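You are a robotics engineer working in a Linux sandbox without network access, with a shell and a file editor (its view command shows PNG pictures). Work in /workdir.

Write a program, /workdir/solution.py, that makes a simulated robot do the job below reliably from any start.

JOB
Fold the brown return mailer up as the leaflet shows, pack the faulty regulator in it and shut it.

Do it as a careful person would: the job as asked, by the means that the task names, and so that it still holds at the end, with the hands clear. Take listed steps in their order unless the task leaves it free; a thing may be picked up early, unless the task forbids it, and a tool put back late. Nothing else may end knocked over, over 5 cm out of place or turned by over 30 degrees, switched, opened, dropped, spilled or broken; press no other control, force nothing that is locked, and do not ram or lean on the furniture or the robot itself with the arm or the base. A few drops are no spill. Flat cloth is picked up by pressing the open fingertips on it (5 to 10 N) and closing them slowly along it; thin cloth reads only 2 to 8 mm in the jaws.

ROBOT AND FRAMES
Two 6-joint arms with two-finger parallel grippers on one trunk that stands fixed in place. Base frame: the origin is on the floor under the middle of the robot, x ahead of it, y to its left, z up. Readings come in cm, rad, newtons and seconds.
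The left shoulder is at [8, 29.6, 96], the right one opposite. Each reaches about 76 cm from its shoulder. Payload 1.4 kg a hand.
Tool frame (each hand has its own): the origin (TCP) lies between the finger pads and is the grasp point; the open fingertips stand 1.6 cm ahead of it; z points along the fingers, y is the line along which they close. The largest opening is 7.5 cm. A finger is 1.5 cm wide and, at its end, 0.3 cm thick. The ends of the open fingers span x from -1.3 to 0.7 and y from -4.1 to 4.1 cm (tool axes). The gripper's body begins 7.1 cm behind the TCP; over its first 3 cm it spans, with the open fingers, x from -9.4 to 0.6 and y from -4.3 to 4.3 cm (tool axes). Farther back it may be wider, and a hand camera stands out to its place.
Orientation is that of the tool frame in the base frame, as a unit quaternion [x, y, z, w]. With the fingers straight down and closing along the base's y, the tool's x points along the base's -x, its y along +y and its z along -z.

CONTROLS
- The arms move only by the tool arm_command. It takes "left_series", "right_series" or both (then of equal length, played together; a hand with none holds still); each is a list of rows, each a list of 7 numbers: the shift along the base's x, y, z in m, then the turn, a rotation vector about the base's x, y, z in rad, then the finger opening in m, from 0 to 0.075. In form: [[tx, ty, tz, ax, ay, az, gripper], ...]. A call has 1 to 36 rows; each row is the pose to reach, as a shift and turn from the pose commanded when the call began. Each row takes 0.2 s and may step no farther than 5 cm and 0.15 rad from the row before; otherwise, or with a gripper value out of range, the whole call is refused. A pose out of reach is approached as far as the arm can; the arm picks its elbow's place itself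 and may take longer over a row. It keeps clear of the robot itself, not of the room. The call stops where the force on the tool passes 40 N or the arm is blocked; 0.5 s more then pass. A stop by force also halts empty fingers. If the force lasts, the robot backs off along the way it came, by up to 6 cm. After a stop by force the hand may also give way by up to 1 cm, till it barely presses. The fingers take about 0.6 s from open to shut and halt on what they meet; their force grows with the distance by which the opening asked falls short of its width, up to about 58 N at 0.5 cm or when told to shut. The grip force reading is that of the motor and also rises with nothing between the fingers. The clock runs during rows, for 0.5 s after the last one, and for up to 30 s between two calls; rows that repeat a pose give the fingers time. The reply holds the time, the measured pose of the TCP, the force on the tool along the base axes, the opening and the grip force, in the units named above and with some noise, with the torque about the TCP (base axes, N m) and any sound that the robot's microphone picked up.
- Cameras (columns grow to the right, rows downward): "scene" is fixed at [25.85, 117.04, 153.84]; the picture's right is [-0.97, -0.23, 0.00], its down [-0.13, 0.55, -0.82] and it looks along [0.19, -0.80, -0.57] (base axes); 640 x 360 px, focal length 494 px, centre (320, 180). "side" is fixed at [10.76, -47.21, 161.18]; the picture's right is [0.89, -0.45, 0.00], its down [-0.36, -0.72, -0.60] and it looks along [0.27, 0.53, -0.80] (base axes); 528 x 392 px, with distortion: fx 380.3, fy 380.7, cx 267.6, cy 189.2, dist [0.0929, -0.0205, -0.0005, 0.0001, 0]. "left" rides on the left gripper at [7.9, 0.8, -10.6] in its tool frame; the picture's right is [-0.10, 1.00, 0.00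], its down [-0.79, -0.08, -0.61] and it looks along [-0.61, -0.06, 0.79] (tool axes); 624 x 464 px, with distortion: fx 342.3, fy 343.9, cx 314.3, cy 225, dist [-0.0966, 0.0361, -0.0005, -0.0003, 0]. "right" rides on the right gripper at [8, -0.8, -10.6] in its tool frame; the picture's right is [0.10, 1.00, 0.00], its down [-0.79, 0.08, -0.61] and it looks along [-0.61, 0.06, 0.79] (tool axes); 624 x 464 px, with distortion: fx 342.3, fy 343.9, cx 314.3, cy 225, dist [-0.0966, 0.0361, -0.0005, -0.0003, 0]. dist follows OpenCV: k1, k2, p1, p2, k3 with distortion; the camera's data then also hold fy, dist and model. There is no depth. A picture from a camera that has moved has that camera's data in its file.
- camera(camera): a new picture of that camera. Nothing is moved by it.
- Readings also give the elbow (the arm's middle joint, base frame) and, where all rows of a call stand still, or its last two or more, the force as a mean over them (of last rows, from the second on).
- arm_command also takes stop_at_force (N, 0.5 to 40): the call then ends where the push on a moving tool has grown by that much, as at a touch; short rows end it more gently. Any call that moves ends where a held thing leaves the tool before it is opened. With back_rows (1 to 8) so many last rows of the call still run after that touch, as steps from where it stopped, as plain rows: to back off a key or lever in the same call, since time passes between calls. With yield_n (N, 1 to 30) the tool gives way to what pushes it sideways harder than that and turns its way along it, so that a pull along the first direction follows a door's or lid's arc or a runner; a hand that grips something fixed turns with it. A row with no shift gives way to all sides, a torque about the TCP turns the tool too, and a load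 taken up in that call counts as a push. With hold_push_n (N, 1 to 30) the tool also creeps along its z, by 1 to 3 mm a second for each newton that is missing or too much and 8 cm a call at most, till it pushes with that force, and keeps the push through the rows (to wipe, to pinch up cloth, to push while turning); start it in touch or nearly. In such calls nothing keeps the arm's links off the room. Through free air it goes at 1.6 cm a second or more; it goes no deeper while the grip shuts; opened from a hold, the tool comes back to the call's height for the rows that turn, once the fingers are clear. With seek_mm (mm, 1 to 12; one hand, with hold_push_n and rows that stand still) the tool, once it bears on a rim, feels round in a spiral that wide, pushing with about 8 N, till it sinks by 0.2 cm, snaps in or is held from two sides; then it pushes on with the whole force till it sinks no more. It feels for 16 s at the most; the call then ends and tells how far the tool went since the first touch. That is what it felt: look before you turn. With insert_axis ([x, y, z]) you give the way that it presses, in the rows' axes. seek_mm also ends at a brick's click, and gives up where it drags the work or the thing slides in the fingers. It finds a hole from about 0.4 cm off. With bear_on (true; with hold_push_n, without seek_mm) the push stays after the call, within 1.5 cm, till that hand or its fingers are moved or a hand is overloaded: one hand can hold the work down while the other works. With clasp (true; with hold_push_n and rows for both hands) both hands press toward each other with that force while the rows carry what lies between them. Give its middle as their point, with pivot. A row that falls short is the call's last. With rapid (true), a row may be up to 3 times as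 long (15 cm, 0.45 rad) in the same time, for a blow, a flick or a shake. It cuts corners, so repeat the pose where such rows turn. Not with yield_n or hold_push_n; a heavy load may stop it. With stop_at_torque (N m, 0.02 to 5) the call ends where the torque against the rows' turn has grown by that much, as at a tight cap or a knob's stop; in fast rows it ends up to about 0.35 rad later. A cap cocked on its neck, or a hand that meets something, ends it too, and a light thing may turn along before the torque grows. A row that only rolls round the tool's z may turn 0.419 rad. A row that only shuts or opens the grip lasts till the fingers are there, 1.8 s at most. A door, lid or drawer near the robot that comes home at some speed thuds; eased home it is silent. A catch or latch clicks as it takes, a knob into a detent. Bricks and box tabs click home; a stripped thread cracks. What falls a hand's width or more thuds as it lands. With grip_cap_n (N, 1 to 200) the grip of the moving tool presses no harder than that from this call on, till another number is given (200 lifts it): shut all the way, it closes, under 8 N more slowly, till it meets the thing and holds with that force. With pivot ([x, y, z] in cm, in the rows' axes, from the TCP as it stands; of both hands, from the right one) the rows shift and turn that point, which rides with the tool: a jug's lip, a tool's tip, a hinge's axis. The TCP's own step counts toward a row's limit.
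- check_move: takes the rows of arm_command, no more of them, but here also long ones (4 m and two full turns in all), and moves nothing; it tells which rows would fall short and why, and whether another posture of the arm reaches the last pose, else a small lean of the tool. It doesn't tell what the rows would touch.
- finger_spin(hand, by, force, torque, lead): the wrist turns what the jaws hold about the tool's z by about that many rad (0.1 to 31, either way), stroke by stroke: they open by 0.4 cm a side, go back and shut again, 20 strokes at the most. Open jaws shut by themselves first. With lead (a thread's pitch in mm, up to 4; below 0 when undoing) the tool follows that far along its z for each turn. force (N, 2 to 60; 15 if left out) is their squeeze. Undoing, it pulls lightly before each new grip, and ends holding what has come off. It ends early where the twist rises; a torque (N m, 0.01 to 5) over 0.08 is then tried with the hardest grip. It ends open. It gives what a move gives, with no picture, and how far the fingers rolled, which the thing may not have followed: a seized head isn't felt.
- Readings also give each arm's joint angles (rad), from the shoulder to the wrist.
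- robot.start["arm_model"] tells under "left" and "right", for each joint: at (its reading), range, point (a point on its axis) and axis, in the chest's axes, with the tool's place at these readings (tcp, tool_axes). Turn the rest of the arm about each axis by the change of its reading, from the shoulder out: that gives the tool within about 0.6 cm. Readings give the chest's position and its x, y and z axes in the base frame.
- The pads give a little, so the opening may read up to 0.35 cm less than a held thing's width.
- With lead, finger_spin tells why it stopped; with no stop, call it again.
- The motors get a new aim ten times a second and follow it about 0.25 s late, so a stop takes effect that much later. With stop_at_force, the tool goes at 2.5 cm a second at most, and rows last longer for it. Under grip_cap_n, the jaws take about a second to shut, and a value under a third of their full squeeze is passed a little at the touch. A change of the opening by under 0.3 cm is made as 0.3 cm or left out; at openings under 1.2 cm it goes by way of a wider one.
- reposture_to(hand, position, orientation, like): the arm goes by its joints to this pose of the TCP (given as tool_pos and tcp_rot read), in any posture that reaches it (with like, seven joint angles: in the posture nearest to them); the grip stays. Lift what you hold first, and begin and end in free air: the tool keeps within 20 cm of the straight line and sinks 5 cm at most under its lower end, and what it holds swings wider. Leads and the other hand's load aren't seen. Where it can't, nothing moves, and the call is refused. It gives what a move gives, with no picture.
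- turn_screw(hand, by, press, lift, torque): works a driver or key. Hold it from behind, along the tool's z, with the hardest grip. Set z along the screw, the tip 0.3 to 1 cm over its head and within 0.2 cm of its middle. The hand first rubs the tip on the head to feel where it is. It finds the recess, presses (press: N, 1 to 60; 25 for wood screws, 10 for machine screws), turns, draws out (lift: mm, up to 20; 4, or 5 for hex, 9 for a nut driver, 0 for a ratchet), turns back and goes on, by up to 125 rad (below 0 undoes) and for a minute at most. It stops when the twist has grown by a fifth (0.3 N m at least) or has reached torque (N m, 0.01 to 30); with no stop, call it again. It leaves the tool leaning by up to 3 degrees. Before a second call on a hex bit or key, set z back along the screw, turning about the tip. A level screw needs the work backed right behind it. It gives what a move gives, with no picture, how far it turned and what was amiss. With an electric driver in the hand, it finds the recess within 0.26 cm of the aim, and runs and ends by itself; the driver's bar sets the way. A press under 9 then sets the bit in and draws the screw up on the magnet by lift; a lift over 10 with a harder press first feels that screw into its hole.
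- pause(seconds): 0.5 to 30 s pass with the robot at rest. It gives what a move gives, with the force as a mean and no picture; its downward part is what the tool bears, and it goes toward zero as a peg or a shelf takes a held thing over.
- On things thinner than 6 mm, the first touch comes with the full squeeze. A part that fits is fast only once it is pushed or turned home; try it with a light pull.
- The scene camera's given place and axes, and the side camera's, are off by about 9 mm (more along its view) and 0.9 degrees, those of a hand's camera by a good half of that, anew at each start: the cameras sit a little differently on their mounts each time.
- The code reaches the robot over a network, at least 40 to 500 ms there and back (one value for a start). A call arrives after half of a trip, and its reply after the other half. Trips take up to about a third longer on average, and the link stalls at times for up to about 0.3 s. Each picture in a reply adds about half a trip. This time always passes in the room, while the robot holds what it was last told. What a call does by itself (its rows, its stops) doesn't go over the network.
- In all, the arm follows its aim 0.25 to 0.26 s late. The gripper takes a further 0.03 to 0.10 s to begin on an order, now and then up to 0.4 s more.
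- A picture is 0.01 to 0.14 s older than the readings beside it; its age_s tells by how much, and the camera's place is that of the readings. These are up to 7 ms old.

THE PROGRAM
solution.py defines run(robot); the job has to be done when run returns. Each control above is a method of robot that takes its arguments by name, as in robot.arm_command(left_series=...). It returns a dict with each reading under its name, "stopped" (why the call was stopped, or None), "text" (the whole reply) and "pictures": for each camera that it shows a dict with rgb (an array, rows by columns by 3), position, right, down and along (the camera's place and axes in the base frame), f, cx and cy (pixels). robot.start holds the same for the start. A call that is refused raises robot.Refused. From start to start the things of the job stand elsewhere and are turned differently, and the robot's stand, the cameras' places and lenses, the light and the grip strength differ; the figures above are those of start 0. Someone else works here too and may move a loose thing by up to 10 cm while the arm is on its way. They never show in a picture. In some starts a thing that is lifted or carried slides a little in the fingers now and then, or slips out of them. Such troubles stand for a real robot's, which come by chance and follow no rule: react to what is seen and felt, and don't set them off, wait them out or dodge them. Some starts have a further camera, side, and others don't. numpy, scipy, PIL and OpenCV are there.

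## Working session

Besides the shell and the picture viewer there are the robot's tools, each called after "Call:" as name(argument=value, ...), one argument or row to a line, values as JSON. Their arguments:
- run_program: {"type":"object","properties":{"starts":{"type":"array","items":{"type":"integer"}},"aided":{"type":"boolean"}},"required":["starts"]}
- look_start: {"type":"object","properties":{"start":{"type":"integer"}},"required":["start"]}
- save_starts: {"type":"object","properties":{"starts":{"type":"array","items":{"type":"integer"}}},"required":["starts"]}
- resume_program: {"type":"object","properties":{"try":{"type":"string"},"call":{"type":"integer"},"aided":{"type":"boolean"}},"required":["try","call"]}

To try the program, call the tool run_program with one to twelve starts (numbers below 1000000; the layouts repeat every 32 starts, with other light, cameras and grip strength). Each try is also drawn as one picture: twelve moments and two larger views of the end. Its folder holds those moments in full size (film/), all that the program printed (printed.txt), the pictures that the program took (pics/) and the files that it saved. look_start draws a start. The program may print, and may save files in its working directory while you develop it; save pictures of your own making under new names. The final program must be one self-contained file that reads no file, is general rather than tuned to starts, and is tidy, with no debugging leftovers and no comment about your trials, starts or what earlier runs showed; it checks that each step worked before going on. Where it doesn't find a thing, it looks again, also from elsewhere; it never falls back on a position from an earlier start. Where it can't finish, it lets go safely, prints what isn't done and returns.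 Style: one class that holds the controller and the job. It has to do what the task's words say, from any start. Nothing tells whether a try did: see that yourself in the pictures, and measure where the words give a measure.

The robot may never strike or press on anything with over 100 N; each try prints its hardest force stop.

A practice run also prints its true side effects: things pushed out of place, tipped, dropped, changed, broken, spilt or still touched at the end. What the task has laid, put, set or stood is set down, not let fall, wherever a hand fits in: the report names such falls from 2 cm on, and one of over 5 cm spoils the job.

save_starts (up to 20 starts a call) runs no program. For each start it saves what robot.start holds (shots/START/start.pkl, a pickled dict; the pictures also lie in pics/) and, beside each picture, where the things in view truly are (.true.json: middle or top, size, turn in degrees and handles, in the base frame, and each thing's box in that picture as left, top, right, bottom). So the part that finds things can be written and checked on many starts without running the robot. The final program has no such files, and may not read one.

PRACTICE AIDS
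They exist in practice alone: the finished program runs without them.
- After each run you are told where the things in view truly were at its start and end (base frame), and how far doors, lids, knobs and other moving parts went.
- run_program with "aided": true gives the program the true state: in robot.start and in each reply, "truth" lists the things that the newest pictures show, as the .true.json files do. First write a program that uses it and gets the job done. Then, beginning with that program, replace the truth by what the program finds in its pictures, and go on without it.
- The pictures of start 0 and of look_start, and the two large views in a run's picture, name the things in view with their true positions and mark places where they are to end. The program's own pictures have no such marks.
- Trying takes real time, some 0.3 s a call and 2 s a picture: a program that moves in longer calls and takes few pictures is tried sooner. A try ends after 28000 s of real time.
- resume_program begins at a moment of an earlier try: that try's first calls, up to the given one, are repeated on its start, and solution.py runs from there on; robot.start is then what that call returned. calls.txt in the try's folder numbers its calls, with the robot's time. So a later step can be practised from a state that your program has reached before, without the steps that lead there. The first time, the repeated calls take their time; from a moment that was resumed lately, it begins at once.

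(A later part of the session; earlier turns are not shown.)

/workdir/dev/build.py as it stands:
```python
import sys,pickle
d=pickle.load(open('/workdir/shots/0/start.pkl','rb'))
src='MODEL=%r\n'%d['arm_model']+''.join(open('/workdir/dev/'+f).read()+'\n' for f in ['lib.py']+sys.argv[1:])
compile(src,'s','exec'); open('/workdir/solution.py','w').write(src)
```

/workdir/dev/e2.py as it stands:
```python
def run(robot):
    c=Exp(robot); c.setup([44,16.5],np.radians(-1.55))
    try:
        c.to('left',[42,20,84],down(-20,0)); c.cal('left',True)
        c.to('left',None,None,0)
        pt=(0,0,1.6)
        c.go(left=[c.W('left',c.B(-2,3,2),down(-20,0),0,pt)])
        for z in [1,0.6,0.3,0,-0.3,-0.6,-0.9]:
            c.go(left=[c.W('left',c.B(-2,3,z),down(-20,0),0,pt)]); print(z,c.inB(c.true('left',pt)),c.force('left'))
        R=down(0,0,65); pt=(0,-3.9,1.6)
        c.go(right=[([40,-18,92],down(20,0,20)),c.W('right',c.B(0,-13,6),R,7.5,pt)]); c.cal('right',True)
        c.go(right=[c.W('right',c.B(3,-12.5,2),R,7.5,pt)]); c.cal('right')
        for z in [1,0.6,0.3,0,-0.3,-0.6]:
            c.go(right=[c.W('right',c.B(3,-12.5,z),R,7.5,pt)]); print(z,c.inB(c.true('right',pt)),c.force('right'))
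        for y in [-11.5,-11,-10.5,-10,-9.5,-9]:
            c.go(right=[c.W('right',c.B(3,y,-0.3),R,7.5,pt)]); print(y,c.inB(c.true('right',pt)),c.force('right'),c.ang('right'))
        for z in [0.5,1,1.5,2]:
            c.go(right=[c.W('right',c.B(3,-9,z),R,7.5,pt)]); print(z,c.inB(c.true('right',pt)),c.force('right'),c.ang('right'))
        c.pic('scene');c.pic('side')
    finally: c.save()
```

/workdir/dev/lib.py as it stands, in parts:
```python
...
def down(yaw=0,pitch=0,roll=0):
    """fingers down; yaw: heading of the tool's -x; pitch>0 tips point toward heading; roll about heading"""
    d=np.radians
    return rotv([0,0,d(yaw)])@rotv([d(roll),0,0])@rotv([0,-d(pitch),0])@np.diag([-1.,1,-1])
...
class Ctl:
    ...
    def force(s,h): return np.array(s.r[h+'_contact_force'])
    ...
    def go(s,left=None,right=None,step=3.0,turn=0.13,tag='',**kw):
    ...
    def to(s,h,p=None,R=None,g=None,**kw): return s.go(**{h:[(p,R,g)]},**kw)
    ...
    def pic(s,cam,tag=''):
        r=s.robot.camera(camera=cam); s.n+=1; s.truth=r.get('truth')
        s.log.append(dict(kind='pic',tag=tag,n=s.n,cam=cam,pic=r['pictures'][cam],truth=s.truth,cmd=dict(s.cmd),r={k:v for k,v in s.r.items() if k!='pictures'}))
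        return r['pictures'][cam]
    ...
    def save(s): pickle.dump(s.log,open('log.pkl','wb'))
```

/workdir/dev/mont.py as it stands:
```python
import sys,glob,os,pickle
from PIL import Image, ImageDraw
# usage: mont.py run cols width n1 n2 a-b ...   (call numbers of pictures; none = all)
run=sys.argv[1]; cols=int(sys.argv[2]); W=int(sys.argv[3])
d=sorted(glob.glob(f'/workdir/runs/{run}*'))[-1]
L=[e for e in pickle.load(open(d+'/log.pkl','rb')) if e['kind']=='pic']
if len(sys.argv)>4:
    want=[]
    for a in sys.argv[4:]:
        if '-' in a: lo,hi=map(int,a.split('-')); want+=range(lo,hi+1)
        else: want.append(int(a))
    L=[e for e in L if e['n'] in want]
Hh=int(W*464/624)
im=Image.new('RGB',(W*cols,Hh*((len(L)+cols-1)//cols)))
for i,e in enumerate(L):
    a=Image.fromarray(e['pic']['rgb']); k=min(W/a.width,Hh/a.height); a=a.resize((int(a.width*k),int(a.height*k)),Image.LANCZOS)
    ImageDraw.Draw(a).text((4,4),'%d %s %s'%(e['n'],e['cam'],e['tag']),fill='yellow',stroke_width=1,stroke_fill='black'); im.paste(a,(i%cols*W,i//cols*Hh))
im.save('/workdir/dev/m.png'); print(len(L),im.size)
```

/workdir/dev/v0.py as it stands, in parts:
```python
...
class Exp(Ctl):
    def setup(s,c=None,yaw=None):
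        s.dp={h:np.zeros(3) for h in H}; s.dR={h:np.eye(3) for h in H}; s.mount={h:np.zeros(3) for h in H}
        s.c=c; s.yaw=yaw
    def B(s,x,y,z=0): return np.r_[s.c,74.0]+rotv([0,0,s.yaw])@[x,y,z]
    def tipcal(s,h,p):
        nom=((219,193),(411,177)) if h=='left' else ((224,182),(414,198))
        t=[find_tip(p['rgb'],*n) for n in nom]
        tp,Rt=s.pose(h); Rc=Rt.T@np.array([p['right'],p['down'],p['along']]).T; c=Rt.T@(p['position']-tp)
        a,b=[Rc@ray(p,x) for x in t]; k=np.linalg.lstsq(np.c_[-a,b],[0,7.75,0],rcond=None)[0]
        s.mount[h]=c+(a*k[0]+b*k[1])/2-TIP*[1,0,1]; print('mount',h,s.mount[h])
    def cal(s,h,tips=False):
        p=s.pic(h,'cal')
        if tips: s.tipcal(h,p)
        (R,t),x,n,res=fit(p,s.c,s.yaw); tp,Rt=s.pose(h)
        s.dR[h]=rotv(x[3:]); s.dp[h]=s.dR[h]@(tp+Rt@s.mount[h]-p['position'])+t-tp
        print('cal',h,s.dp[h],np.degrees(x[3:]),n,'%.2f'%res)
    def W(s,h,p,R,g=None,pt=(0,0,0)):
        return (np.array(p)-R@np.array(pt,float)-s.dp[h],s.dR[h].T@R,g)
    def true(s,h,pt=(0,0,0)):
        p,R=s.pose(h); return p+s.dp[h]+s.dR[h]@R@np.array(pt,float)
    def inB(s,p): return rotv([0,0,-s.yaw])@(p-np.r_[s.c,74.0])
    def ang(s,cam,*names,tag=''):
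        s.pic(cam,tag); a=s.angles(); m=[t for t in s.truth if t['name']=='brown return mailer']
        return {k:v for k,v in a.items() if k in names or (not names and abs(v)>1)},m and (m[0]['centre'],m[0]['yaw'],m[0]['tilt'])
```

Call:
run_program(
  starts=[21],
  aided=true,
)

```text
start 21: the program crashed; ended at 15 s after 13 calls; force stops 0; side effects: rp mailer is still touched; picture: runs/005_start21/film.png
truly, at the start (base frame, cm): brown return mailer middle [44.0, 16.5, 74.1], turned -2.0 degrees; faulty regulator middle [47.3, -27.8, 76.0], turned 5.0 degrees; brown return mailer inside top [44.0, 16.9, 74.3], turned -2.0 degrees; brown return mailer left front ear middle [32.3, 8.6, 74.1], turned to -0.0 degrees (shut 90.0, open 0.0); brown return mailer front wall middle [43.8, 8.2, 74.1], turned to 0.0 degrees (shut 90.0, open 0.0); brown return mailer left lid wing middle [34.3, 33.3, 74.1], turned to 0.0 degrees (shut 90.0, open 0.0); regulator tray middle [46.9, -27.8, 74.7], turned 5.0 degrees; brown return mailer left outer wall middle [32.0, 16.8, 74.1], turned to -0.0 degrees (shut 90.0, open 0.0); brown return mailer left wall top middle [29.0, 16.9, 74.1], turned to 0.0 degrees (shut 90.0, open 0.0); brown return mailer tuck flap middle [44.6, 40.7, 74.1], turned to -0.0 degrees (shut 90.0, open 0.0); brown return mailer left inner wall middle [26.1, 17.0, 74.1], turned to 0.0 degrees (shut 90.0, open 0.0); brown return mailer left back ear middle [32.8, 25.0, 74.1], turned to 0.0 degrees (shut 90.0, open 0.0); brown return mailer right front ear middle [55.2, 8.0, 74.1], turned to -0.0 degrees (shut 90.0, open 0.0); brown return mailer lid middle [44.4, 32.9, 74.1], turned to -0.0 degrees (shut 90.0, open 0.0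); brown return mailer back wall middle [44.2, 24.8, 74.1], turned to -0.0 degrees (shut 90.0, open 0.0); brown return mailer right outer wall middle [56.0, 16.2, 74.1], turned to -0.0 degrees (shut 90.0, open 0.0)
truly, at the end (base frame, cm): brown return mailer middle [44.0, 16.5, 74.1], turned -2.0 degrees; faulty regulator middle [47.3, -27.8, 76.0], turned 5.0 degrees; brown return mailer inside top [44.0, 16.9, 74.3], turned -2.0 degrees; brown return mailer back wall middle [44.2, 24.8, 74.1], turned to 0.0 degrees (shut 90.0, open 0.0); brown return mailer left back ear middle [32.8, 25.0, 74.1], turned to 0.0 degrees (shut 90.0, open 0.0); brown return mailer left outer wall middle [32.0, 16.8, 74.1], turned to 0.0 degrees (shut 90.0, open 0.0); brown return mailer front wall middle [43.8, 8.2, 74.2], turned to -0.0 degrees (shut 90.0, open 0.0); brown return mailer lid middle [44.4, 32.9, 74.2], turned to -0.0 degrees (shut 90.0, open 0.0); brown return mailer left wall top middle [29.0, 16.9, 74.2], turned to -0.0 degrees (shut 90.0, open 0.0); brown return mailer right back ear middle [55.7, 24.4, 74.2], turned to 0.0 degrees (shut 90.0, open 0.0); brown return mailer right outer wall middle [56.0, 16.2, 74.1], turned to 0.0 degrees (shut 90.0, open 0.0); brown return mailer left front ear middle [32.3, 8.6, 74.2], turned to 0.0 degrees (shut 90.0, open 0.0); brown return mailer left lid wing middle [34.3, 33.3, 74.2], turned to 0.0 degrees (shut 90.0, open 0.0); brown return mailer right front ear middle [55.2, 8.0, 74.2], turned to -0.0 degrees (shut 90.0, open 0.0); brown return mailer left inner wall middle [26.1, 17.0, 74.2], turned to -0.0 degrees (shut 90.0, open 0.0); brown return mailer right wall top middle [59.0, 16.1, 74.2], turned to -0.0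 degrees (shut 90.0, open 0.0)
truly, parts that move: brown return mailer left front ear turns from 90 (shut) to 0 (open) degrees: -0 at the start, -0 to -0 on the way, 0 at the end; brown return mailer front wall turns from 90 (shut) to 0 (open) degrees: 0 at the start, 0 to 0 on the way, -0 at the end; brown return mailer left lid wing turns from 90 (shut) to 0 (open) degrees: 0 at the start, 0 to 0 on the way, 0 at the end; brown return mailer left outer wall turns from 90 (shut) to 0 (open) degrees: -0 at the start, -0 to -0 on the way, 0 at the end; brown return mailer left wall top turns from 90 (shut) to 0 (open) degrees: 0 at the start, 0 to 0 on the way, -0 at the end; brown return mailer tuck flap turns from 90 (shut) to 0 (open) degrees: -0 at the start, -0 to -0 on the way, -0 at the end; brown return mailer left inner wall turns from 90 (shut) to 0 (open) degrees: 0 at the start, 0 to 0 on the way, -0 at the end; brown return mailer left back ear turns from 90 (shut) to 0 (open) degrees: 0 at the start, 0 to 0 on the way, 0 at the end
mount left [-0.08 -0.17 -0.36]
cal left [ 0.02  0.   -0.06] [ 1.41  1.49 -1.85] 135 0.43
1 [-1.9   3.05  1.19] [-0.2 -0.1  2.2]
0.6 [-1.97  3.03  0.76] [-1.9  1.5  1.4]
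0.3 [-1.93  3.06  0.44] [-3.   1.   2.7]
0 [-1.91  3.07  0.2 ] [-0.4 -0.5  1.6]
-0.3 [-1.93  3.05  0.14] [-2.3  1.6  6.1]
-0.6 [-1.92  3.09  0.06] [-1.7 -0.2 11.9]
-0.9 [-1.96  3.11  0.01] [-2.   0.3 17.4]
Traceback (most recent call last):
  File "solution.py", line 195, in run
    c.go(right=[([40,-18,92],down(20,0,20)),c.W('right',c.B(0,-13,6),R,7.5,pt)]); c.cal('right',True)
                                                                                  ~~~~~^^^^^^^^^^^^^^
  File "solution.py", line 172, in cal
    if tips: s.tipcal(h,p)
             ~~~~~~~~^^^^^
  File "solution.py", line 168, in tipcal
    a,b=[Rc@ray(p,x) for x in t]; k=np.linalg.lstsq(np.c_[-a,b],[0,7.75,0],rcond=None)[0]
            ~~~^^^^^
  File "solution.py", line 156, in ray
    return np.r_[cv2.undistortPoints(np.array([[uv]],float),K,p.get('dist',np.zeros(5)))[0,0],1]
                 ~~~~~~~~~~~~~~~~~~~^^^^^^^^^^^^^^^^^^^^^^^^^^^^^^^^^^^^^^^^^^^^^^^^^^^^
cv2.error: OpenCV(4.12.0) /io/opencv/modules/calib3d/src/undistort.dispatch.cpp:538: error: (-215:Assertion failed) npoints >= 0 && src.isContinuous() && (depth == CV_32F || depth == CV_64F) in function 'undistortPoints'
```

```bash
cd /workdir; python3 - <<'E'
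s=open('dev/e2.py').read()
s=s.replace("""        c.go(right=[([40,-18,92],down(20,0,20)),c.W('right',c.B(0,-13,6),R,7.5,pt)]); c.cal('right',True)
""","""        c.to('right',[40,-10,86],down(0,0)); c.tipcal('right',c.pic('right'))
        c.go(right=[c.W('right',c.B(0,-13,6),R,7.5,pt)]); c.cal('right')
""").replace("[1,0.6,0.3,0,-0.3,-0.6,-0.9]","[-0.6]")
open('dev/e2.py','w').write(s)
E
python3 dev/build.py v0.py e2.py
```

```text
(no output)
```

Call:
run_program(
  starts=[21],
  aided=true,
)

```text
start 21: the program ran to its end; ended at 27 s after 39 calls; force stops 0; side effects: rp mailer is still touched; picture: runs/006_start21/film.png
truly, at the start (base frame, cm): brown return mailer middle [44.0, 16.5, 74.1], turned -2.0 degrees; faulty regulator middle [47.3, -27.8, 76.0], turned 5.0 degrees; brown return mailer inside top [44.0, 16.9, 74.3], turned -2.0 degrees; brown return mailer left front ear middle [32.3, 8.6, 74.1], turned to -0.0 degrees (shut 90.0, open 0.0); brown return mailer front wall middle [43.8, 8.2, 74.1], turned to 0.0 degrees (shut 90.0, open 0.0); brown return mailer left lid wing middle [34.3, 33.3, 74.1], turned to 0.0 degrees (shut 90.0, open 0.0); regulator tray middle [46.9, -27.8, 74.7], turned 5.0 degrees; brown return mailer left outer wall middle [32.0, 16.8, 74.1], turned to -0.0 degrees (shut 90.0, open 0.0); brown return mailer left wall top middle [29.0, 16.9, 74.1], turned to 0.0 degrees (shut 90.0, open 0.0); brown return mailer tuck flap middle [44.6, 40.7, 74.1], turned to -0.0 degrees (shut 90.0, open 0.0); brown return mailer left inner wall middle [26.1, 17.0, 74.1], turned to 0.0 degrees (shut 90.0, open 0.0); brown return mailer left back ear middle [32.8, 25.0, 74.1], turned to 0.0 degrees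 (shut 90.0, open 0.0); brown return mailer right front ear middle [55.2, 8.0, 74.1], turned to -0.0 degrees (shut 90.0, open 0.0); brown return mailer lid middle [44.4, 32.9, 74.1], turned to -0.0 degrees (shut 90.0, open 0.0); brown return mailer back wall middle [44.2, 24.8, 74.1], turned to -0.0 degrees (shut 90.0, open 0.0); brown return mailer right outer wall middle [56.0, 16.2, 74.1], turned to -0.0 degrees (shut 90.0, open 0.0)
truly, at the end (base frame, cm): brown return mailer middle [44.2, 17.2, 74.1], turned 2.0 degrees; faulty regulator middle [47.3, -27.8, 76.0], turned 5.0 degrees; brown return mailer inside top [44.2, 17.6, 74.3], turned 2.0 degrees; brown return mailer back wall middle [43.9, 25.5, 74.1], turned to 0.0 degrees (shut 90.0, open 0.0); brown return mailer front wall middle [44.5, 9.0, 74.2], turned to 0.6 degrees (shut 90.0, open 0.0); brown return mailer left outer wall middle [32.2, 16.7, 74.2], turned to 0.0 degrees (shut 90.0, open 0.0); brown return mailer left back ear middle [32.4, 24.9, 74.2], turned to 0.0 degrees (shut 90.0, open 0.0); brown return mailer right front ear middle [56.0, 9.5, 74.2], turned to 0.0 degrees (shut 90.0, open 0.0); brown return mailer lid middle [43.5, 33.7, 74.2], turned to -0.0 degrees (shut 90.0, open 0.0); brown return mailer left wall top middle [29.2, 16.6, 74.2], turned to -0.0 degrees (shut 90.0, open 0.0); brown return mailer right back ear middle [55.3, 25.9, 74.2], turned to 0.0 degrees (shut 90.0, open 0.0); brown return mailer right outer wall middle [56.2, 17.7, 74.2], turned to 0.0 degrees (shut 90.0, open 0.0); brown return mailer left front ear middle [33.1, 8.6, 74.2], turned to 0.0 degrees (shut 90.0, open 0.0); brown return mailer left lid wing middle [33.4, 33.4, 74.2], turned to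 0.0 degrees (shut 90.0, open 0.0); brown return mailer left inner wall middle [26.3, 16.5, 74.2], turned to -0.0 degrees (shut 90.0, open 0.0); brown return mailer right wall top middle [59.2, 17.9, 74.2], turned to -0.0 degrees (shut 90.0, open 0.0)
truly, parts that move: brown return mailer left front ear turns from 90 (shut) to 0 (open) degrees: -0 at the start, -0 to -0 on the way, 0 at the end; brown return mailer front wall turns from 90 (shut) to 0 (open) degrees: 0 at the start, 0 to 0.6 on the way, 0.6 at the end; brown return mailer left lid wing turns from 90 (shut) to 0 (open) degrees: 0 at the start, 0 to 0 on the way, 0 at the end; brown return mailer left outer wall turns from 90 (shut) to 0 (open) degrees: -0 at the start, -0 to -0 on the way, 0 at the end; brown return mailer left wall top turns from 90 (shut) to 0 (open) degrees: 0 at the start, 0 to 0 on the way, -0 at the end; brown return mailer tuck flap turns from 90 (shut) to 0 (open) degrees: -0 at the start, -0 to -0 on the way, -0 at the end; brown return mailer left inner wall turns from 90 (shut) to 0 (open) degrees: 0 at the start, 0 to 0 on the way, -0 at the end; brown return mailer left back ear turns from 90 (shut) to 0 (open) degrees: 0 at the start, 0 to 0 on the way, 0 at the end
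mount left [-0.07 -0.17 -0.37]
cal left [ 0.02 -0.01 -0.06] [ 1.4   1.49 -1.87] 136 0.45
-0.6 [-1.96  2.98  0.05] [-2.5  0.9 14.8]
mount right [-0.38  0.13  0.07]
cal right [-0.04 -0.46  0.25] [ 1.24 -2.15  1.92] 140 0.26
cal right [-0.29 -0.25  0.17] [ 1.39 -2.29  1.9 ] 148 0.37
1 [  3.   -12.4    1.23] [-6.  -2.   2.9]
0.6 [  2.92 -12.49   0.84] [-2.8 -1.8  2. ]
0.3 [  2.91 -12.49   0.48] [-5.3 -1.2  3. ]
0 [  2.93 -12.44   0.15] [-6.6 -2.5  3.4]
-0.3 [  2.9  -12.4    0.06] [-4.6 -2.6  4.5]
-0.6 [  2.82 -12.29   0.02] [-4.3 -3.1  5.3]
-11.5 [  3.   -11.6    0.09] [-3.6 -5.   3.9] ({}, ([44.0, 16.5, 74.1], -1.0, 0))
-11 [  2.99 -11.1    0.09] [-3.6 -5.1  5.8] ({}, ([44.0, 16.5, 74.1], -1.0, 0))
-10.5 [  3.   -10.58   0.1 ] [-6.4 -4.4  3. ] ({}, ([44.0, 16.5, 74.1], -1.0, 0))
-10 [  3.04 -10.24   0.12] [-4.9 -5.8  4.4] ({}, ([44.0, 16.5, 74.1], -1.0, 0))
-9.5 [ 3.08 -9.75  0.11] [-5.9 -8.1  5.1] ({}, ([44.1, 16.9, 74.1], 1.0, 0))
-9 [ 3.08 -9.33  0.13] [-5.4 -8.1  5.7] ({}, ([44.2, 17.2, 74.1], 2.0, 0))
0.5 [ 2.94 -9.35  0.27] [ 7.4 -1.8 -2.8] ({}, ([44.2, 17.2, 74.1], 2.0, 0))
1 [ 2.88 -9.3   0.63] [ 5.1  0.1 -4.2] ({}, ([44.2, 17.2, 74.1], 2.0, 0))
1.5 [ 3.03 -9.13  1.21] [ 4.8  1.3 -3.4] ({}, ([44.2, 17.2, 74.1], 2.0, 0))
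2 [ 3.08 -9.05  1.81] [ 4.4  2.6 -3.1] ({}, ([44.2, 17.2, 74.1], 2.0, 0))
```

```bash
cd /workdir; python3 dev/mont.py 006 4 468
```

```text
16 (1872, 1392)
```

View /workdir/dev/m.png

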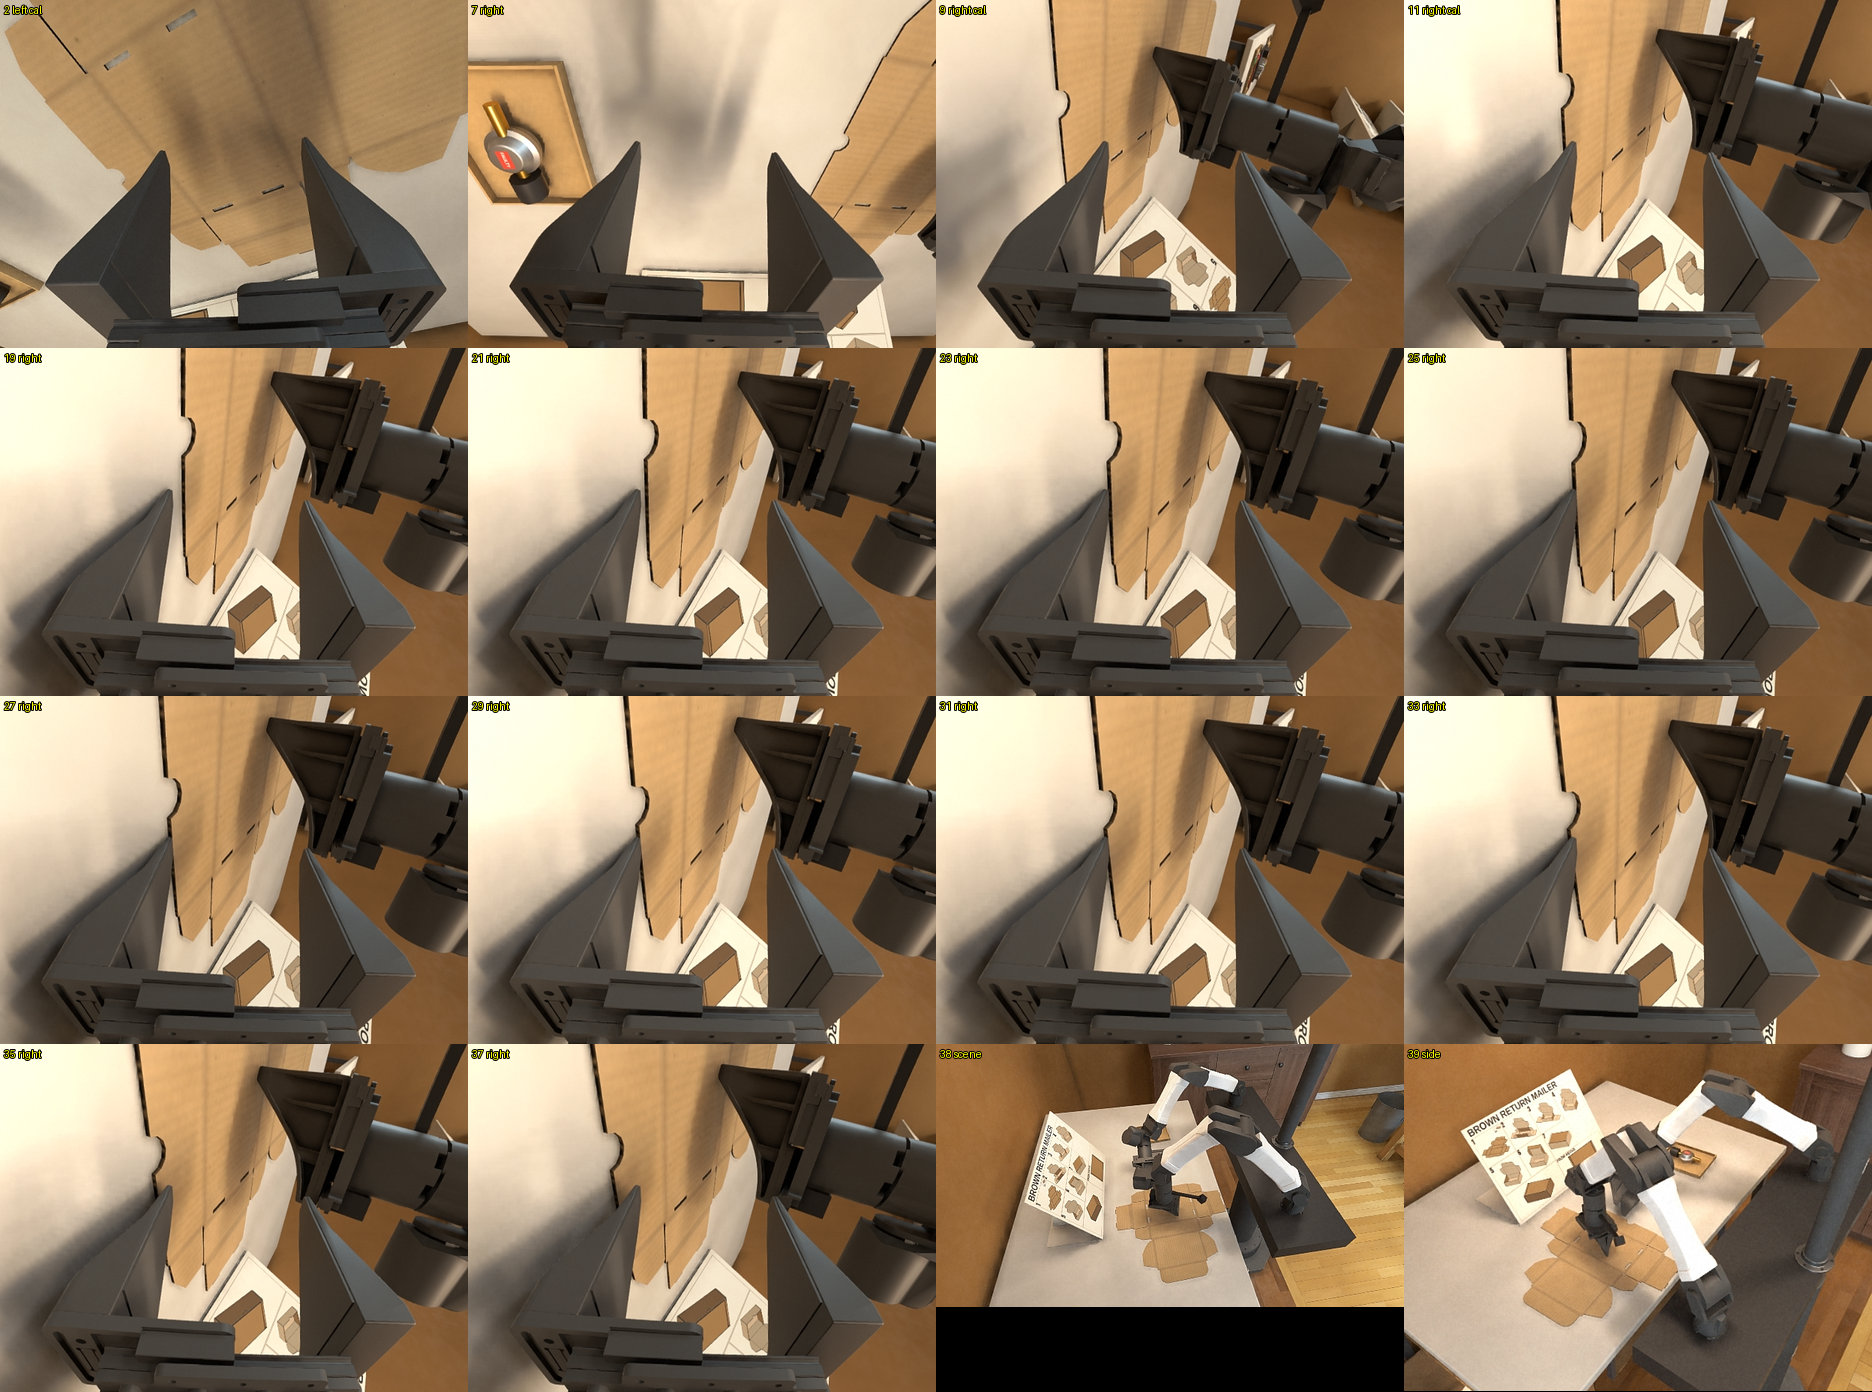

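```bash
cd /workdir; cat > dev/e2.py <<'E'
def run(robot):
    c=Exp(robot); c.setup([44,16.5],np.radians(-1.55))
    try:
        c.to('left',[42,20,84],down(-20,0)); c.cal('left',True)
        c.to('left',None,None,0)
        pt=(0,0,1.6)
        c.go(left=[c.W('left',c.B(-3,3,2),down(0,0),0,pt)])
        c.go(left=[c.W('left',c.B(-3,3,-0.7),down(0,0),0,pt)],step=0.5)
        R=down(0,0,65); pt=(0,-3.9,1.6)
        c.to('right',[40,-10,86],down(0,0)); c.tipcal('right',c.pic('right'))
        c.go(right=[c.W('right',c.B(-3,-13,6),R,7.5,pt)])
        c.go(right=[c.W('right',c.B(-3,-12.5,2),R,7.5,pt)]); c.cal('right')
        c.go(right=[c.W('right',c.B(-3,-12.5,-0.2),R,7.5,pt)],step=0.5)
        for y,z in [(-11,-.2),(-10.5,-.2),(-10,-.2),(-9.7,-.2),(-9.7,0.3),(-9.7,0.8),(-9.7,1.3),(-9.5,2),(-9,3)]:
            c.go(right=[c.W('right',c.B(-3,y,z),R,7.5,pt)],step=0.2); print(y,z,c.inB(c.true('right',pt)),c.force('right'),c.force('left'),c.ang('right'))
    finally: c.save()
E
python3 dev/build.py v0.py e2.py
```

```text
(no output)
```

Call:
run_program(
  starts=[21],
  aided=true,
)

```text
start 21: the program ran to its end; ended at 29 s after 29 calls; force stops 0; side effects: rp mailer is still touched; picture: runs/007_start21/film.png
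truly, at the start (base frame, cm): brown return mailer middle [44.0, 16.5, 74.1], turned -2.0 degrees; faulty regulator middle [47.3, -27.8, 76.0], turned 5.0 degrees; brown return mailer inside top [44.0, 16.9, 74.3], turned -2.0 degrees; brown return mailer left front ear middle [32.3, 8.6, 74.1], turned to -0.0 degrees (shut 90.0, open 0.0); brown return mailer front wall middle [43.8, 8.2, 74.1], turned to 0.0 degrees (shut 90.0, open 0.0); brown return mailer left lid wing middle [34.3, 33.3, 74.1], turned to 0.0 degrees (shut 90.0, open 0.0); regulator tray middle [46.9, -27.8, 74.7], turned 5.0 degrees; brown return mailer left outer wall middle [32.0, 16.8, 74.1], turned to -0.0 degrees (shut 90.0, open 0.0); brown return mailer left wall top middle [29.0, 16.9, 74.1], turned to 0.0 degrees (shut 90.0, open 0.0); brown return mailer tuck flap middle [44.6, 40.7, 74.1], turned to -0.0 degrees (shut 90.0, open 0.0); brown return mailer left inner wall middle [26.1, 17.0, 74.1], turned to 0.0 degrees (shut 90.0, open 0.0); brown return mailer left back ear middle [32.8, 25.0, 74.1], turned to 0.0 degrees (shut 90.0, open 0.0); brown return mailer right front ear middle [55.2, 8.0, 74.1], turned to -0.0 degrees (shut 90.0, open 0.0); brown return mailer lid middle [44.4, 32.9, 74.1], turned to -0.0 degrees (shut 90.0, open 0.0); brown return mailer back wall middle [44.2, 24.8, 74.1], turned to -0.0 degrees (shut 90.0, open 0.0); brown return mailer right outer wall middle [56.0, 16.2, 74.1], turned to -0.0 degrees (shut 90.0, open 0.0)
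truly, at the end (base frame, cm): brown return mailer middle [43.9, 17.4, 74.1], turned -1.0 degrees; faulty regulator middle [47.3, -27.8, 76.0], turned 5.0 degrees; brown return mailer inside top [43.9, 17.8, 74.3], turned -1.0 degrees; brown return mailer back wall middle [44.1, 25.7, 74.2], turned to 0.1 degrees (shut 90.0, open 0.0); brown return mailer front wall middle [43.7, 9.1, 74.2], turned to 0.5 degrees (shut 90.0, open 0.0); brown return mailer left outer wall middle [31.9, 17.6, 74.2], turned to 0.1 degrees (shut 90.0, open 0.0); brown return mailer left back ear middle [32.6, 25.8, 74.2], turned to 0.0 degrees (shut 90.0, open 0.0); brown return mailer left front ear middle [32.3, 9.4, 74.2], turned to 0.0 degrees (shut 90.0, open 0.0); brown return mailer left wall top middle [28.9, 17.7, 74.2], turned to -0.0 degrees (shut 90.0, open 0.0); brown return mailer lid middle [44.3, 33.8, 74.2], turned to 0.0 degrees (shut 90.0, open 0.0); brown return mailer left lid wing middle [34.2, 34.1, 74.2], turned to 0.0 degrees (shut 90.0, open 0.0); brown return mailer left inner wall middle [26.0, 17.8, 74.2], turned to -0.0 degrees (shut 90.0, open 0.0); brown return mailer right back ear middle [55.6, 25.3, 74.2], turned to 0.0 degrees (shut 90.0, open 0.0); brown return mailer right outer wall middle [55.9, 17.1, 74.2], turned to 0.0 degrees (shut 90.0, open 0.0); brown return mailer right front ear middle [55.2, 8.9, 74.2], turned to 0.0 degrees (shut 90.0, open 0.0); brown return mailer right wall top middle [58.9, 17.0, 74.2], turned to -0.0 degrees (shut 90.0, open 0.0)
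truly, parts that move: brown return mailer left front ear turns from 90 (shut) to 0 (open) degrees: -0 at the start, -0 to -0 on the way, 0 at the end; brown return mailer front wall turns from 90 (shut) to 0 (open) degrees: 0 at the start, 0 to 0.5 on the way, 0.5 at the end; brown return mailer left lid wing turns from 90 (shut) to 0 (open) degrees: 0 at the start, 0 to 0 on the way, 0 at the end; brown return mailer left outer wall turns from 90 (shut) to 0 (open) degrees: -0 at the start, -0 to 0.1 on the way, 0.1 at the end; brown return mailer left wall top turns from 90 (shut) to 0 (open) degrees: 0 at the start, 0 to 0 on the way, -0 at the end; brown return mailer tuck flap turns from 90 (shut) to 0 (open) degrees: -0 at the start, -0 to -0 on the way, -0 at the end; brown return mailer left inner wall turns from 90 (shut) to 0 (open) degrees: 0 at the start, 0 to 0 on the way, -0 at the end; brown return mailer left back ear turns from 90 (shut) to 0 (open) degrees: 0 at the start, 0 to 0 on the way, 0 at the end
mount left [-0.07 -0.21 -0.34]
cal left [-0.    0.01 -0.06] [ 1.45  1.4  -1.79] 134 0.43
mount right [-0.39  0.12  0.07]
cal right [ 0.11 -0.75  0.48] [ 0.97 -1.84  2.34] 196 0.40
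-11 -0.2 [ -2.82 -11.05   0.37] [-2.  -7.1  6.6] [-0.6  0.2 15.4] ({}, ([44.0, 16.5, 74.1], -1.0, 0))
-10.5 -0.2 [ -2.94 -10.66   0.37] [-3.9 -9.   7.9] [ 0.   1.4 15. ] ({}, ([44.0, 16.7, 74.1], -1.0, 0))
-10 -0.2 [ -3.   -10.18   0.38] [ -1.7 -10.4   7.4] [ 1.9  1.5 15.3] ({}, ([44.0, 17.2, 74.1], -1.0, 0))
-9.7 -0.2 [-3.06 -9.94  0.39] [ -1.7 -10.7   8.1] [ 0.7  1.7 16. ] ({}, ([43.9, 17.3, 74.1], -1.0, 0))
-9.7 0.3 [-3.16 -9.96  0.5 ] [ 2.7 -5.8  1.3] [ 0.7  2.3 15.7] ({}, ([43.9, 17.3, 74.1], -1.0, 0))
-9.7 0.8 [ -3.12 -10.     0.57] [ 4.  -3.  -1.9] [ 1.5  1.  16. ] ({}, ([43.9, 17.4, 74.1], -1.0, 0))
-9.7 1.3 [-3.17 -9.86  1.  ] [ 0.7  0.8 -3. ] [ 0.8  1.  15.4] ({}, ([43.9, 17.4, 74.1], -1.0, 0))
-9.5 2 [-2.97 -9.53  1.81] [-0.3 -0.3 -1.7] [ 1.1  2.5 15.5] ({}, ([43.9, 17.4, 74.1], -1.0, 0))
-9 3 [-3.06 -9.03  2.85] [ 0.3 -0.2 -2.6] [ 1.2  1.8 15.8] ({}, ([43.9, 17.4, 74.1], -1.0, 0))
```

```bash
cd /workdir; python3 - <<'E'
import pickle,numpy as np,cv2
L=pickle.load(open('runs/007_start21/log.pkl','rb'))
ims=[]
for e in L:
    if e['kind']=='pic' and e['n']>9:
        r=e['r']; print(e['n'],r['left_tool_pos'],r['left_joint angles'],r['left_moment'],r['right_moment'],r['right_width'])
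        ims.append(cv2.resize(e['pic']['rgb'][140:250,170:280],None,fx=3.4,fy=3.4,interpolation=cv2.INTER_CUBIC))
ims=ims[-10:]
im=np.vstack([np.hstack(ims[:5]),np.hstack(ims[5:])]); im=(255*(im/255)**0.6).astype(np.uint8)
cv2.imwrite('dev/m.png',im[...,::-1])
E
```

```text
10 [40.96, 19.59, 75.69] [0.248, 0.757, 0.0, 1.709, 0.651, 1.553, 0.278] [0.09, -0.03, -0.04] [-0.05, 0.0, -0.02] 7.5
13 [40.96, 19.58, 75.69] [0.248, 0.759, 0.0, 1.709, 0.653, 1.552, 0.278] [0.12, -0.01, -0.04] [-0.25, 0.03, 0.06] 7.48
15 [40.93, 19.63, 75.69] [0.248, 0.759, 0.0, 1.709, 0.654, 1.553, 0.278] [0.0, 0.0, 0.02] [-0.26, -0.04, -0.03] 7.48
17 [40.88, 19.88, 75.67] [0.248, 0.759, 0.0, 1.709, 0.66, 1.566, 0.276] [0.0, -0.07, 0.01] [-0.3, -0.02, 0.0] 7.48
19 [40.85, 20.06, 75.69] [0.246, 0.759, 0.0, 1.709, 0.661, 1.574, 0.276] [0.01, -0.04, 0.05] [-0.35, -0.02, 0.02] 7.48
21 [40.85, 20.06, 75.69] [0.246, 0.759, 0.0, 1.709, 0.661, 1.574, 0.276] [0.08, -0.04, -0.01] [-0.27, -0.07, 0.03] 7.49
23 [40.84, 20.06, 75.69] [0.246, 0.759, 0.0, 1.709, 0.661, 1.574, 0.276] [0.06, -0.02, 0.02] [-0.11, -0.02, 0.02] 7.5
25 [40.84, 20.06, 75.69] [0.246, 0.759, 0.0, 1.709, 0.661, 1.574, 0.276] [0.09, -0.04, 0.04] [-0.05, 0.05, 0.02] 7.5
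27 [40.84, 20.06, 75.69] [0.246, 0.759, 0.0, 1.709, 0.661, 1.574, 0.276] [0.15, 0.02, 0.02] [0.04, -0.05, 0.02] 7.5
29 [40.84, 20.06, 75.69] [0.246, 0.759, 0.0, 1.709, 0.661, 1.574, 0.276] [0.1, 0.01, 0.02] [0.06, -0.06, 0.05] 7.5
```

View /workdir/dev/m.png

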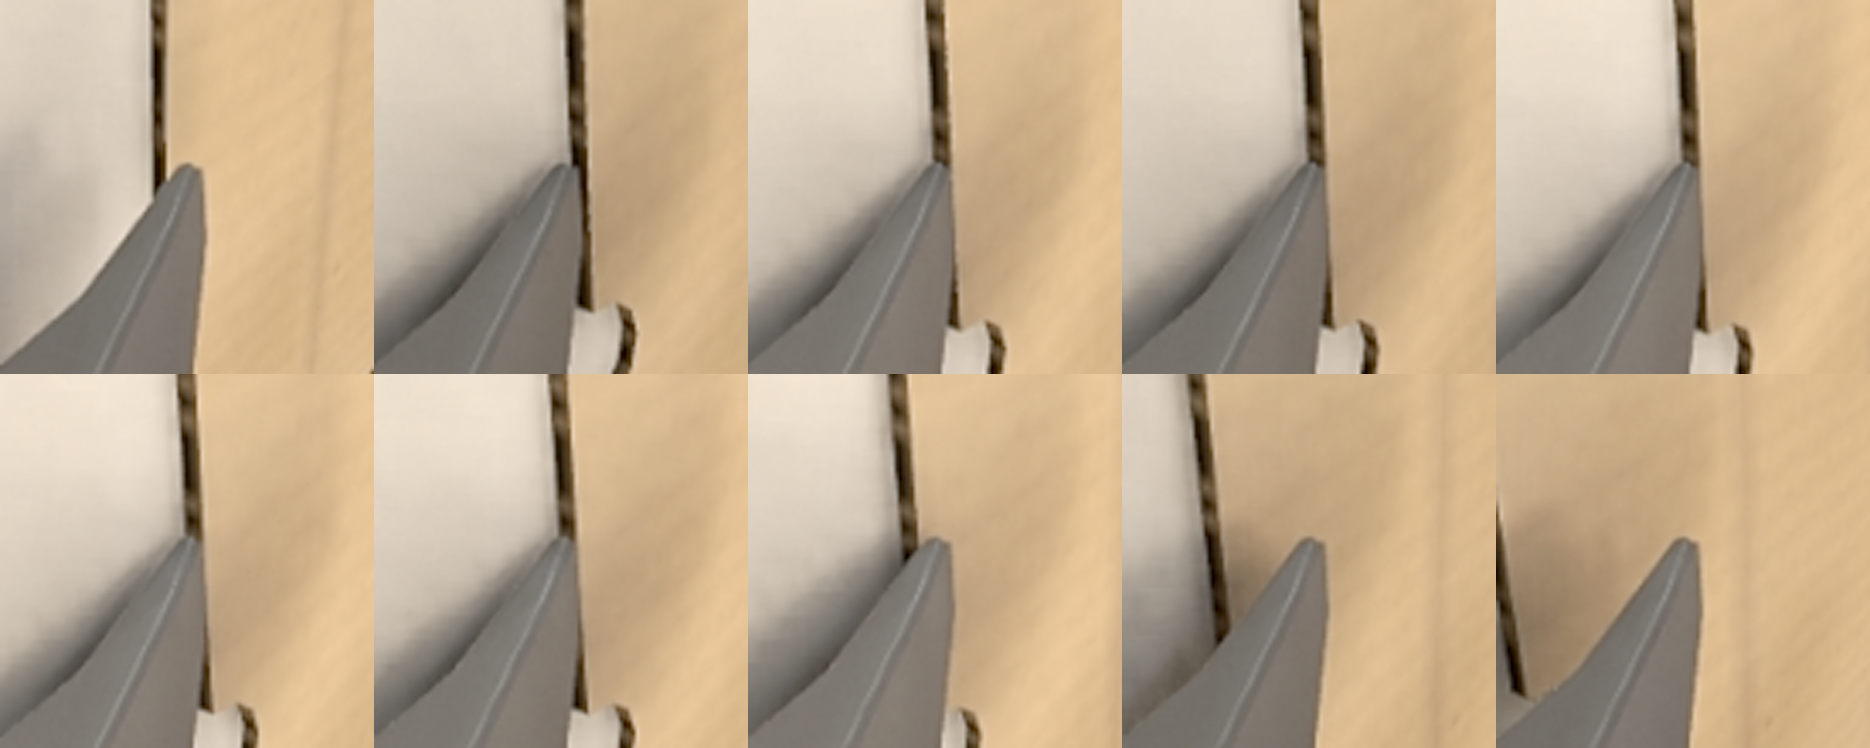

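```bash
cd /workdir; cat > dev/e2.py <<'E'
def run(robot):
    c=Exp(robot); c.setup([44,16.5],np.radians(-1.55))
    try:
        c.to('left',[42,20,84],down(-20,0)); c.cal('left',True)
        c.to('left',None,None,0)
        pt=(0,0,1.6)
        c.go(left=[c.W('left',c.B(-3,4,2),down(0,0,-10),0,pt)])
        c.go(left=[c.W('left',c.B(-3,4,-1.3),down(0,0,-10),0,pt)],step=0.5)
        c.to('right',[40,-10,86],down(0,0)); c.tipcal('right',c.pic('right'))
        y0=0
        for roll in (45,25):
            R=down(0,0,roll); pt=(0,-0.3,1.6)
            c.go(right=[c.W('right',c.B(-3,-13,6),R,0,pt)])
            c.go(right=[c.W('right',c.B(-3,-12.5,2),R,0,pt)]); c.cal('right')
            c.go(right=[c.W('right',c.B(-3,-12.5,-0.2),R,0,pt)],step=0.5)
            for y,z in [(-11,-.2),(-10,-.2),(-9.5,-.2),(-9.5,0.3),(-9.5,0.7),(-9.5,1.1),(-9.4,1.6),(-9.2,2.2),(-9,3)]:
                c.go(right=[c.W('right',c.B(-3,y,z),R,0,pt)],step=0.2); a=c.ang('right'); print(y,z,c.inB(c.true('right',pt)),c.force('right'),c.force('left'),a)
            if a[0].get('front wall',0)>5: break
            c.c=a[1][0][:2]
    finally: c.save()
E
python3 dev/build.py v0.py e2.py
```

```text
(no output)
```

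Call:
run_program(
  starts=[21],
  aided=true,
)

```text
start 21: the program ran to its end; ended at 47 s after 51 calls; force stops 0; side effects: rp mailer is still touched; picture: runs/008_start21/film.png
truly, at the start (base frame, cm): brown return mailer middle [44.0, 16.5, 74.1], turned -2.0 degrees; faulty regulator middle [47.3, -27.8, 76.0], turned 5.0 degrees; brown return mailer inside top [44.0, 16.9, 74.3], turned -2.0 degrees; brown return mailer left front ear middle [32.3, 8.6, 74.1], turned to -0.0 degrees (shut 90.0, open 0.0); brown return mailer front wall middle [43.8, 8.2, 74.1], turned to 0.0 degrees (shut 90.0, open 0.0); brown return mailer left lid wing middle [34.3, 33.3, 74.1], turned to 0.0 degrees (shut 90.0, open 0.0); regulator tray middle [46.9, -27.8, 74.7], turned 5.0 degrees; brown return mailer left outer wall middle [32.0, 16.8, 74.1], turned to -0.0 degrees (shut 90.0, open 0.0); brown return mailer left wall top middle [29.0, 16.9, 74.1], turned to 0.0 degrees (shut 90.0, open 0.0); brown return mailer tuck flap middle [44.6, 40.7, 74.1], turned to -0.0 degrees (shut 90.0, open 0.0); brown return mailer left inner wall middle [26.1, 17.0, 74.1], turned to 0.0 degrees (shut 90.0, open 0.0); brown return mailer left back ear middle [32.8, 25.0, 74.1], turned to 0.0 degrees (shut 90.0, open 0.0); brown return mailer right front ear middle [55.2, 8.0, 74.1], turned to -0.0 degrees (shut 90.0, open 0.0); brown return mailer lid middle [44.4, 32.9, 74.1], turned to -0.0 degrees (shut 90.0, open 0.0); brown return mailer back wall middle [44.2, 24.8, 74.1], turned to -0.0 degrees (shut 90.0, open 0.0); brown return mailer right outer wall middle [56.0, 16.2, 74.1], turned to -0.0 degrees (shut 90.0, open 0.0)
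truly, at the end (base frame, cm): brown return mailer middle [44.0, 16.5, 74.1], turned -1.0 degrees; faulty regulator middle [47.3, -27.8, 76.0], turned 5.0 degrees; brown return mailer inside top [44.0, 16.9, 74.3], turned -1.0 degrees; brown return mailer back wall middle [44.2, 24.8, 74.1], turned to 0.0 degrees (shut 90.0, open 0.0); brown return mailer front wall middle [43.8, 8.2, 74.2], turned to 0.8 degrees (shut 90.0, open 0.0); brown return mailer left front ear middle [32.3, 8.6, 74.2], turned to 0.0 degrees (shut 90.0, open 0.0); brown return mailer left back ear middle [32.7, 24.9, 74.2], turned to 0.0 degrees (shut 90.0, open 0.0); brown return mailer left outer wall middle [32.0, 16.8, 74.2], turned to 0.0 degrees (shut 90.0, open 0.0); brown return mailer lid middle [44.4, 32.9, 74.2], turned to -0.0 degrees (shut 90.0, open 0.0); brown return mailer left wall top middle [29.0, 16.9, 74.2], turned to -0.0 degrees (shut 90.0, open 0.0); brown return mailer left lid wing middle [34.3, 33.3, 74.1], turned to 0.0 degrees (shut 90.0, open 0.0); brown return mailer right back ear middle [55.6, 24.3, 74.2], turned to 0.0 degrees (shut 90.0, open 0.0); brown return mailer right front ear middle [55.2, 8.0, 74.2], turned to -0.0 degrees (shut 90.0, open 0.0); brown return mailer left inner wall middle [26.1, 16.9, 74.2], turned to -0.0 degrees (shut 90.0, open 0.0); brown return mailer right outer wall middle [56.0, 16.2, 74.2], turned to 0.0 degrees (shut 90.0, open 0.0); brown return mailer right lid wing middle [54.5, 32.8, 74.2], turned to -0.0 degrees (shut 90.0, open 0.0)
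truly, parts that move: brown return mailer left front ear turns from 90 (shut) to 0 (open) degrees: -0 at the start, -0 to -0 on the way, 0 at the end; brown return mailer front wall turns from 90 (shut) to 0 (open) degrees: 0 at the start, 0 to 0.9 on the way, 0.8 at the end; brown return mailer left lid wing turns from 90 (shut) to 0 (open) degrees: 0 at the start, 0 to 0 on the way, 0 at the end; brown return mailer left outer wall turns from 90 (shut) to 0 (open) degrees: -0 at the start, -0 to -0 on the way, 0 at the end; brown return mailer left wall top turns from 90 (shut) to 0 (open) degrees: 0 at the start, 0 to 0 on the way, -0 at the end; brown return mailer tuck flap turns from 90 (shut) to 0 (open) degrees: -0 at the start, -0 to -0 on the way, -0 at the end; brown return mailer left inner wall turns from 90 (shut) to 0 (open) degrees: 0 at the start, 0 to 0 on the way, -0 at the end; brown return mailer left back ear turns from 90 (shut) to 0 (open) degrees: 0 at the start, 0 to 0 on the way, 0 at the end
mount left [-0.07 -0.21 -0.34]
cal left [-0.    0.01 -0.06] [ 1.45  1.4  -1.79] 134 0.43
mount right [-0.41  0.15  0.08]
cal right [ 0.12 -0.36  0.29] [ 1.44 -1.48  2.16] 156 0.31
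-11 -0.2 [ -3.1  -11.29  -0.01] [-4.2 -7.1  6.5] [ 0.7  4.1 25.2] ({}, ([44.0, 16.5, 74.1], -1.0, 0))
-10 -0.2 [ -3.21 -10.81  -0.04] [ -5.3 -16.1  12.5] [ 1.   5.4 24.8] ({}, ([44.0, 16.5, 74.1], -1.0, 0))
-9.5 -0.2 [ -3.27 -10.73  -0.02] [ -2.4 -19.7  13.3] [ 1.1  4.2 24.7] ({}, ([44.0, 16.5, 74.1], -1.0, 0))
-9.5 0.3 [ -3.37 -10.74   0.07] [  2.7 -12.4   6.3] [ 1.8  5.6 25.3] ({}, ([44.0, 16.5, 74.1], -1.0, 0))
-9.5 0.7 [ -3.43 -10.77   0.15] [ 4.5 -9.3  2.5] [ 0.8  4.7 25.9] ({}, ([44.0, 16.5, 74.1], -1.0, 0))
-9.5 1.1 [ -3.48 -10.8    0.22] [ 4.  -6.6 -0.8] [ 1.1  5.1 26. ] ({}, ([44.0, 16.5, 74.1], -1.0, 0))
-9.4 1.6 [-3.31 -9.99  0.94] [ 1.   0.7 -3. ] [ 0.7  4.6 25.7] ({}, ([44.0, 16.5, 74.1], -1.0, 0))
-9.2 2.2 [-2.86 -9.34  2.05] [ 4.6  1.1 -1.3] [ 2.2  4.2 25.6] ({}, ([44.0, 16.5, 74.1], -1.0, 0))
-9 3 [-2.92 -9.14  2.75] [ 0.4 -0.5 -2.6] [ 1.2  4.6 25.5] ({}, ([44.0, 16.5, 74.1], -1.0, 0))
cal right [ 0.31 -0.28  0.01] [ 1.88 -0.34  2.24] 87 0.24
-11 -0.2 [ -3.02 -11.16  -0.07] [-5.4 -4.2  0.3] [ 1.1  4.5 25.8] ({}, ([44.0, 16.5, 74.1], -1.0, 0))
-10 -0.2 [ -3.11 -11.04  -0.13] [ -4.7 -10.4   7.9] [ 2.3  4.2 25.4] ({}, ([44.0, 16.5, 74.1], -1.0, 0))
-9.5 -0.2 [ -3.16 -10.99  -0.12] [ -3.6 -12.1   9.2] [ 1.7  4.5 24.5] ({}, ([44.0, 16.5, 74.1], -1.0, 0))
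-9.5 0.3 [ -3.1  -10.96   0.  ] [-1.8 -8.7  2.5] [ 1.3  4.1 25.3] ({}, ([44.0, 16.5, 74.1], -1.0, 0))
-9.5 0.7 [ -3.06 -10.99   0.1 ] [-1.9 -7.3 -1. ] [ 1.   4.5 25.5] ({}, ([44.0, 16.5, 74.1], -1.0, 0))
-9.5 1.1 [ -3.21 -10.99   0.33] [ 4.5 -1.5 -3.2] [ 0.1  3.4 25. ] ({}, ([44.0, 16.5, 74.1], -1.0, 0))
-9.4 1.6 [-3.13 -9.72  1.26] [ 3.5  0.8 -2.2] [ 1.1  4.3 25.2] ({}, ([44.0, 16.5, 74.1], -1.0, 0))
-9.2 2.2 [-2.92 -9.34  1.88] [ 1.6  1.2 -2. ] [ 0.7  4.1 25.7] ({}, ([44.0, 16.5, 74.1], -1.0, 0))
-9 3 [-2.89 -9.12  2.69] [ 0.9 -0.8 -2.4] [ 1.2  4.7 26.3] ({}, ([44.0, 16.5, 74.1], -1.0, 0))
```

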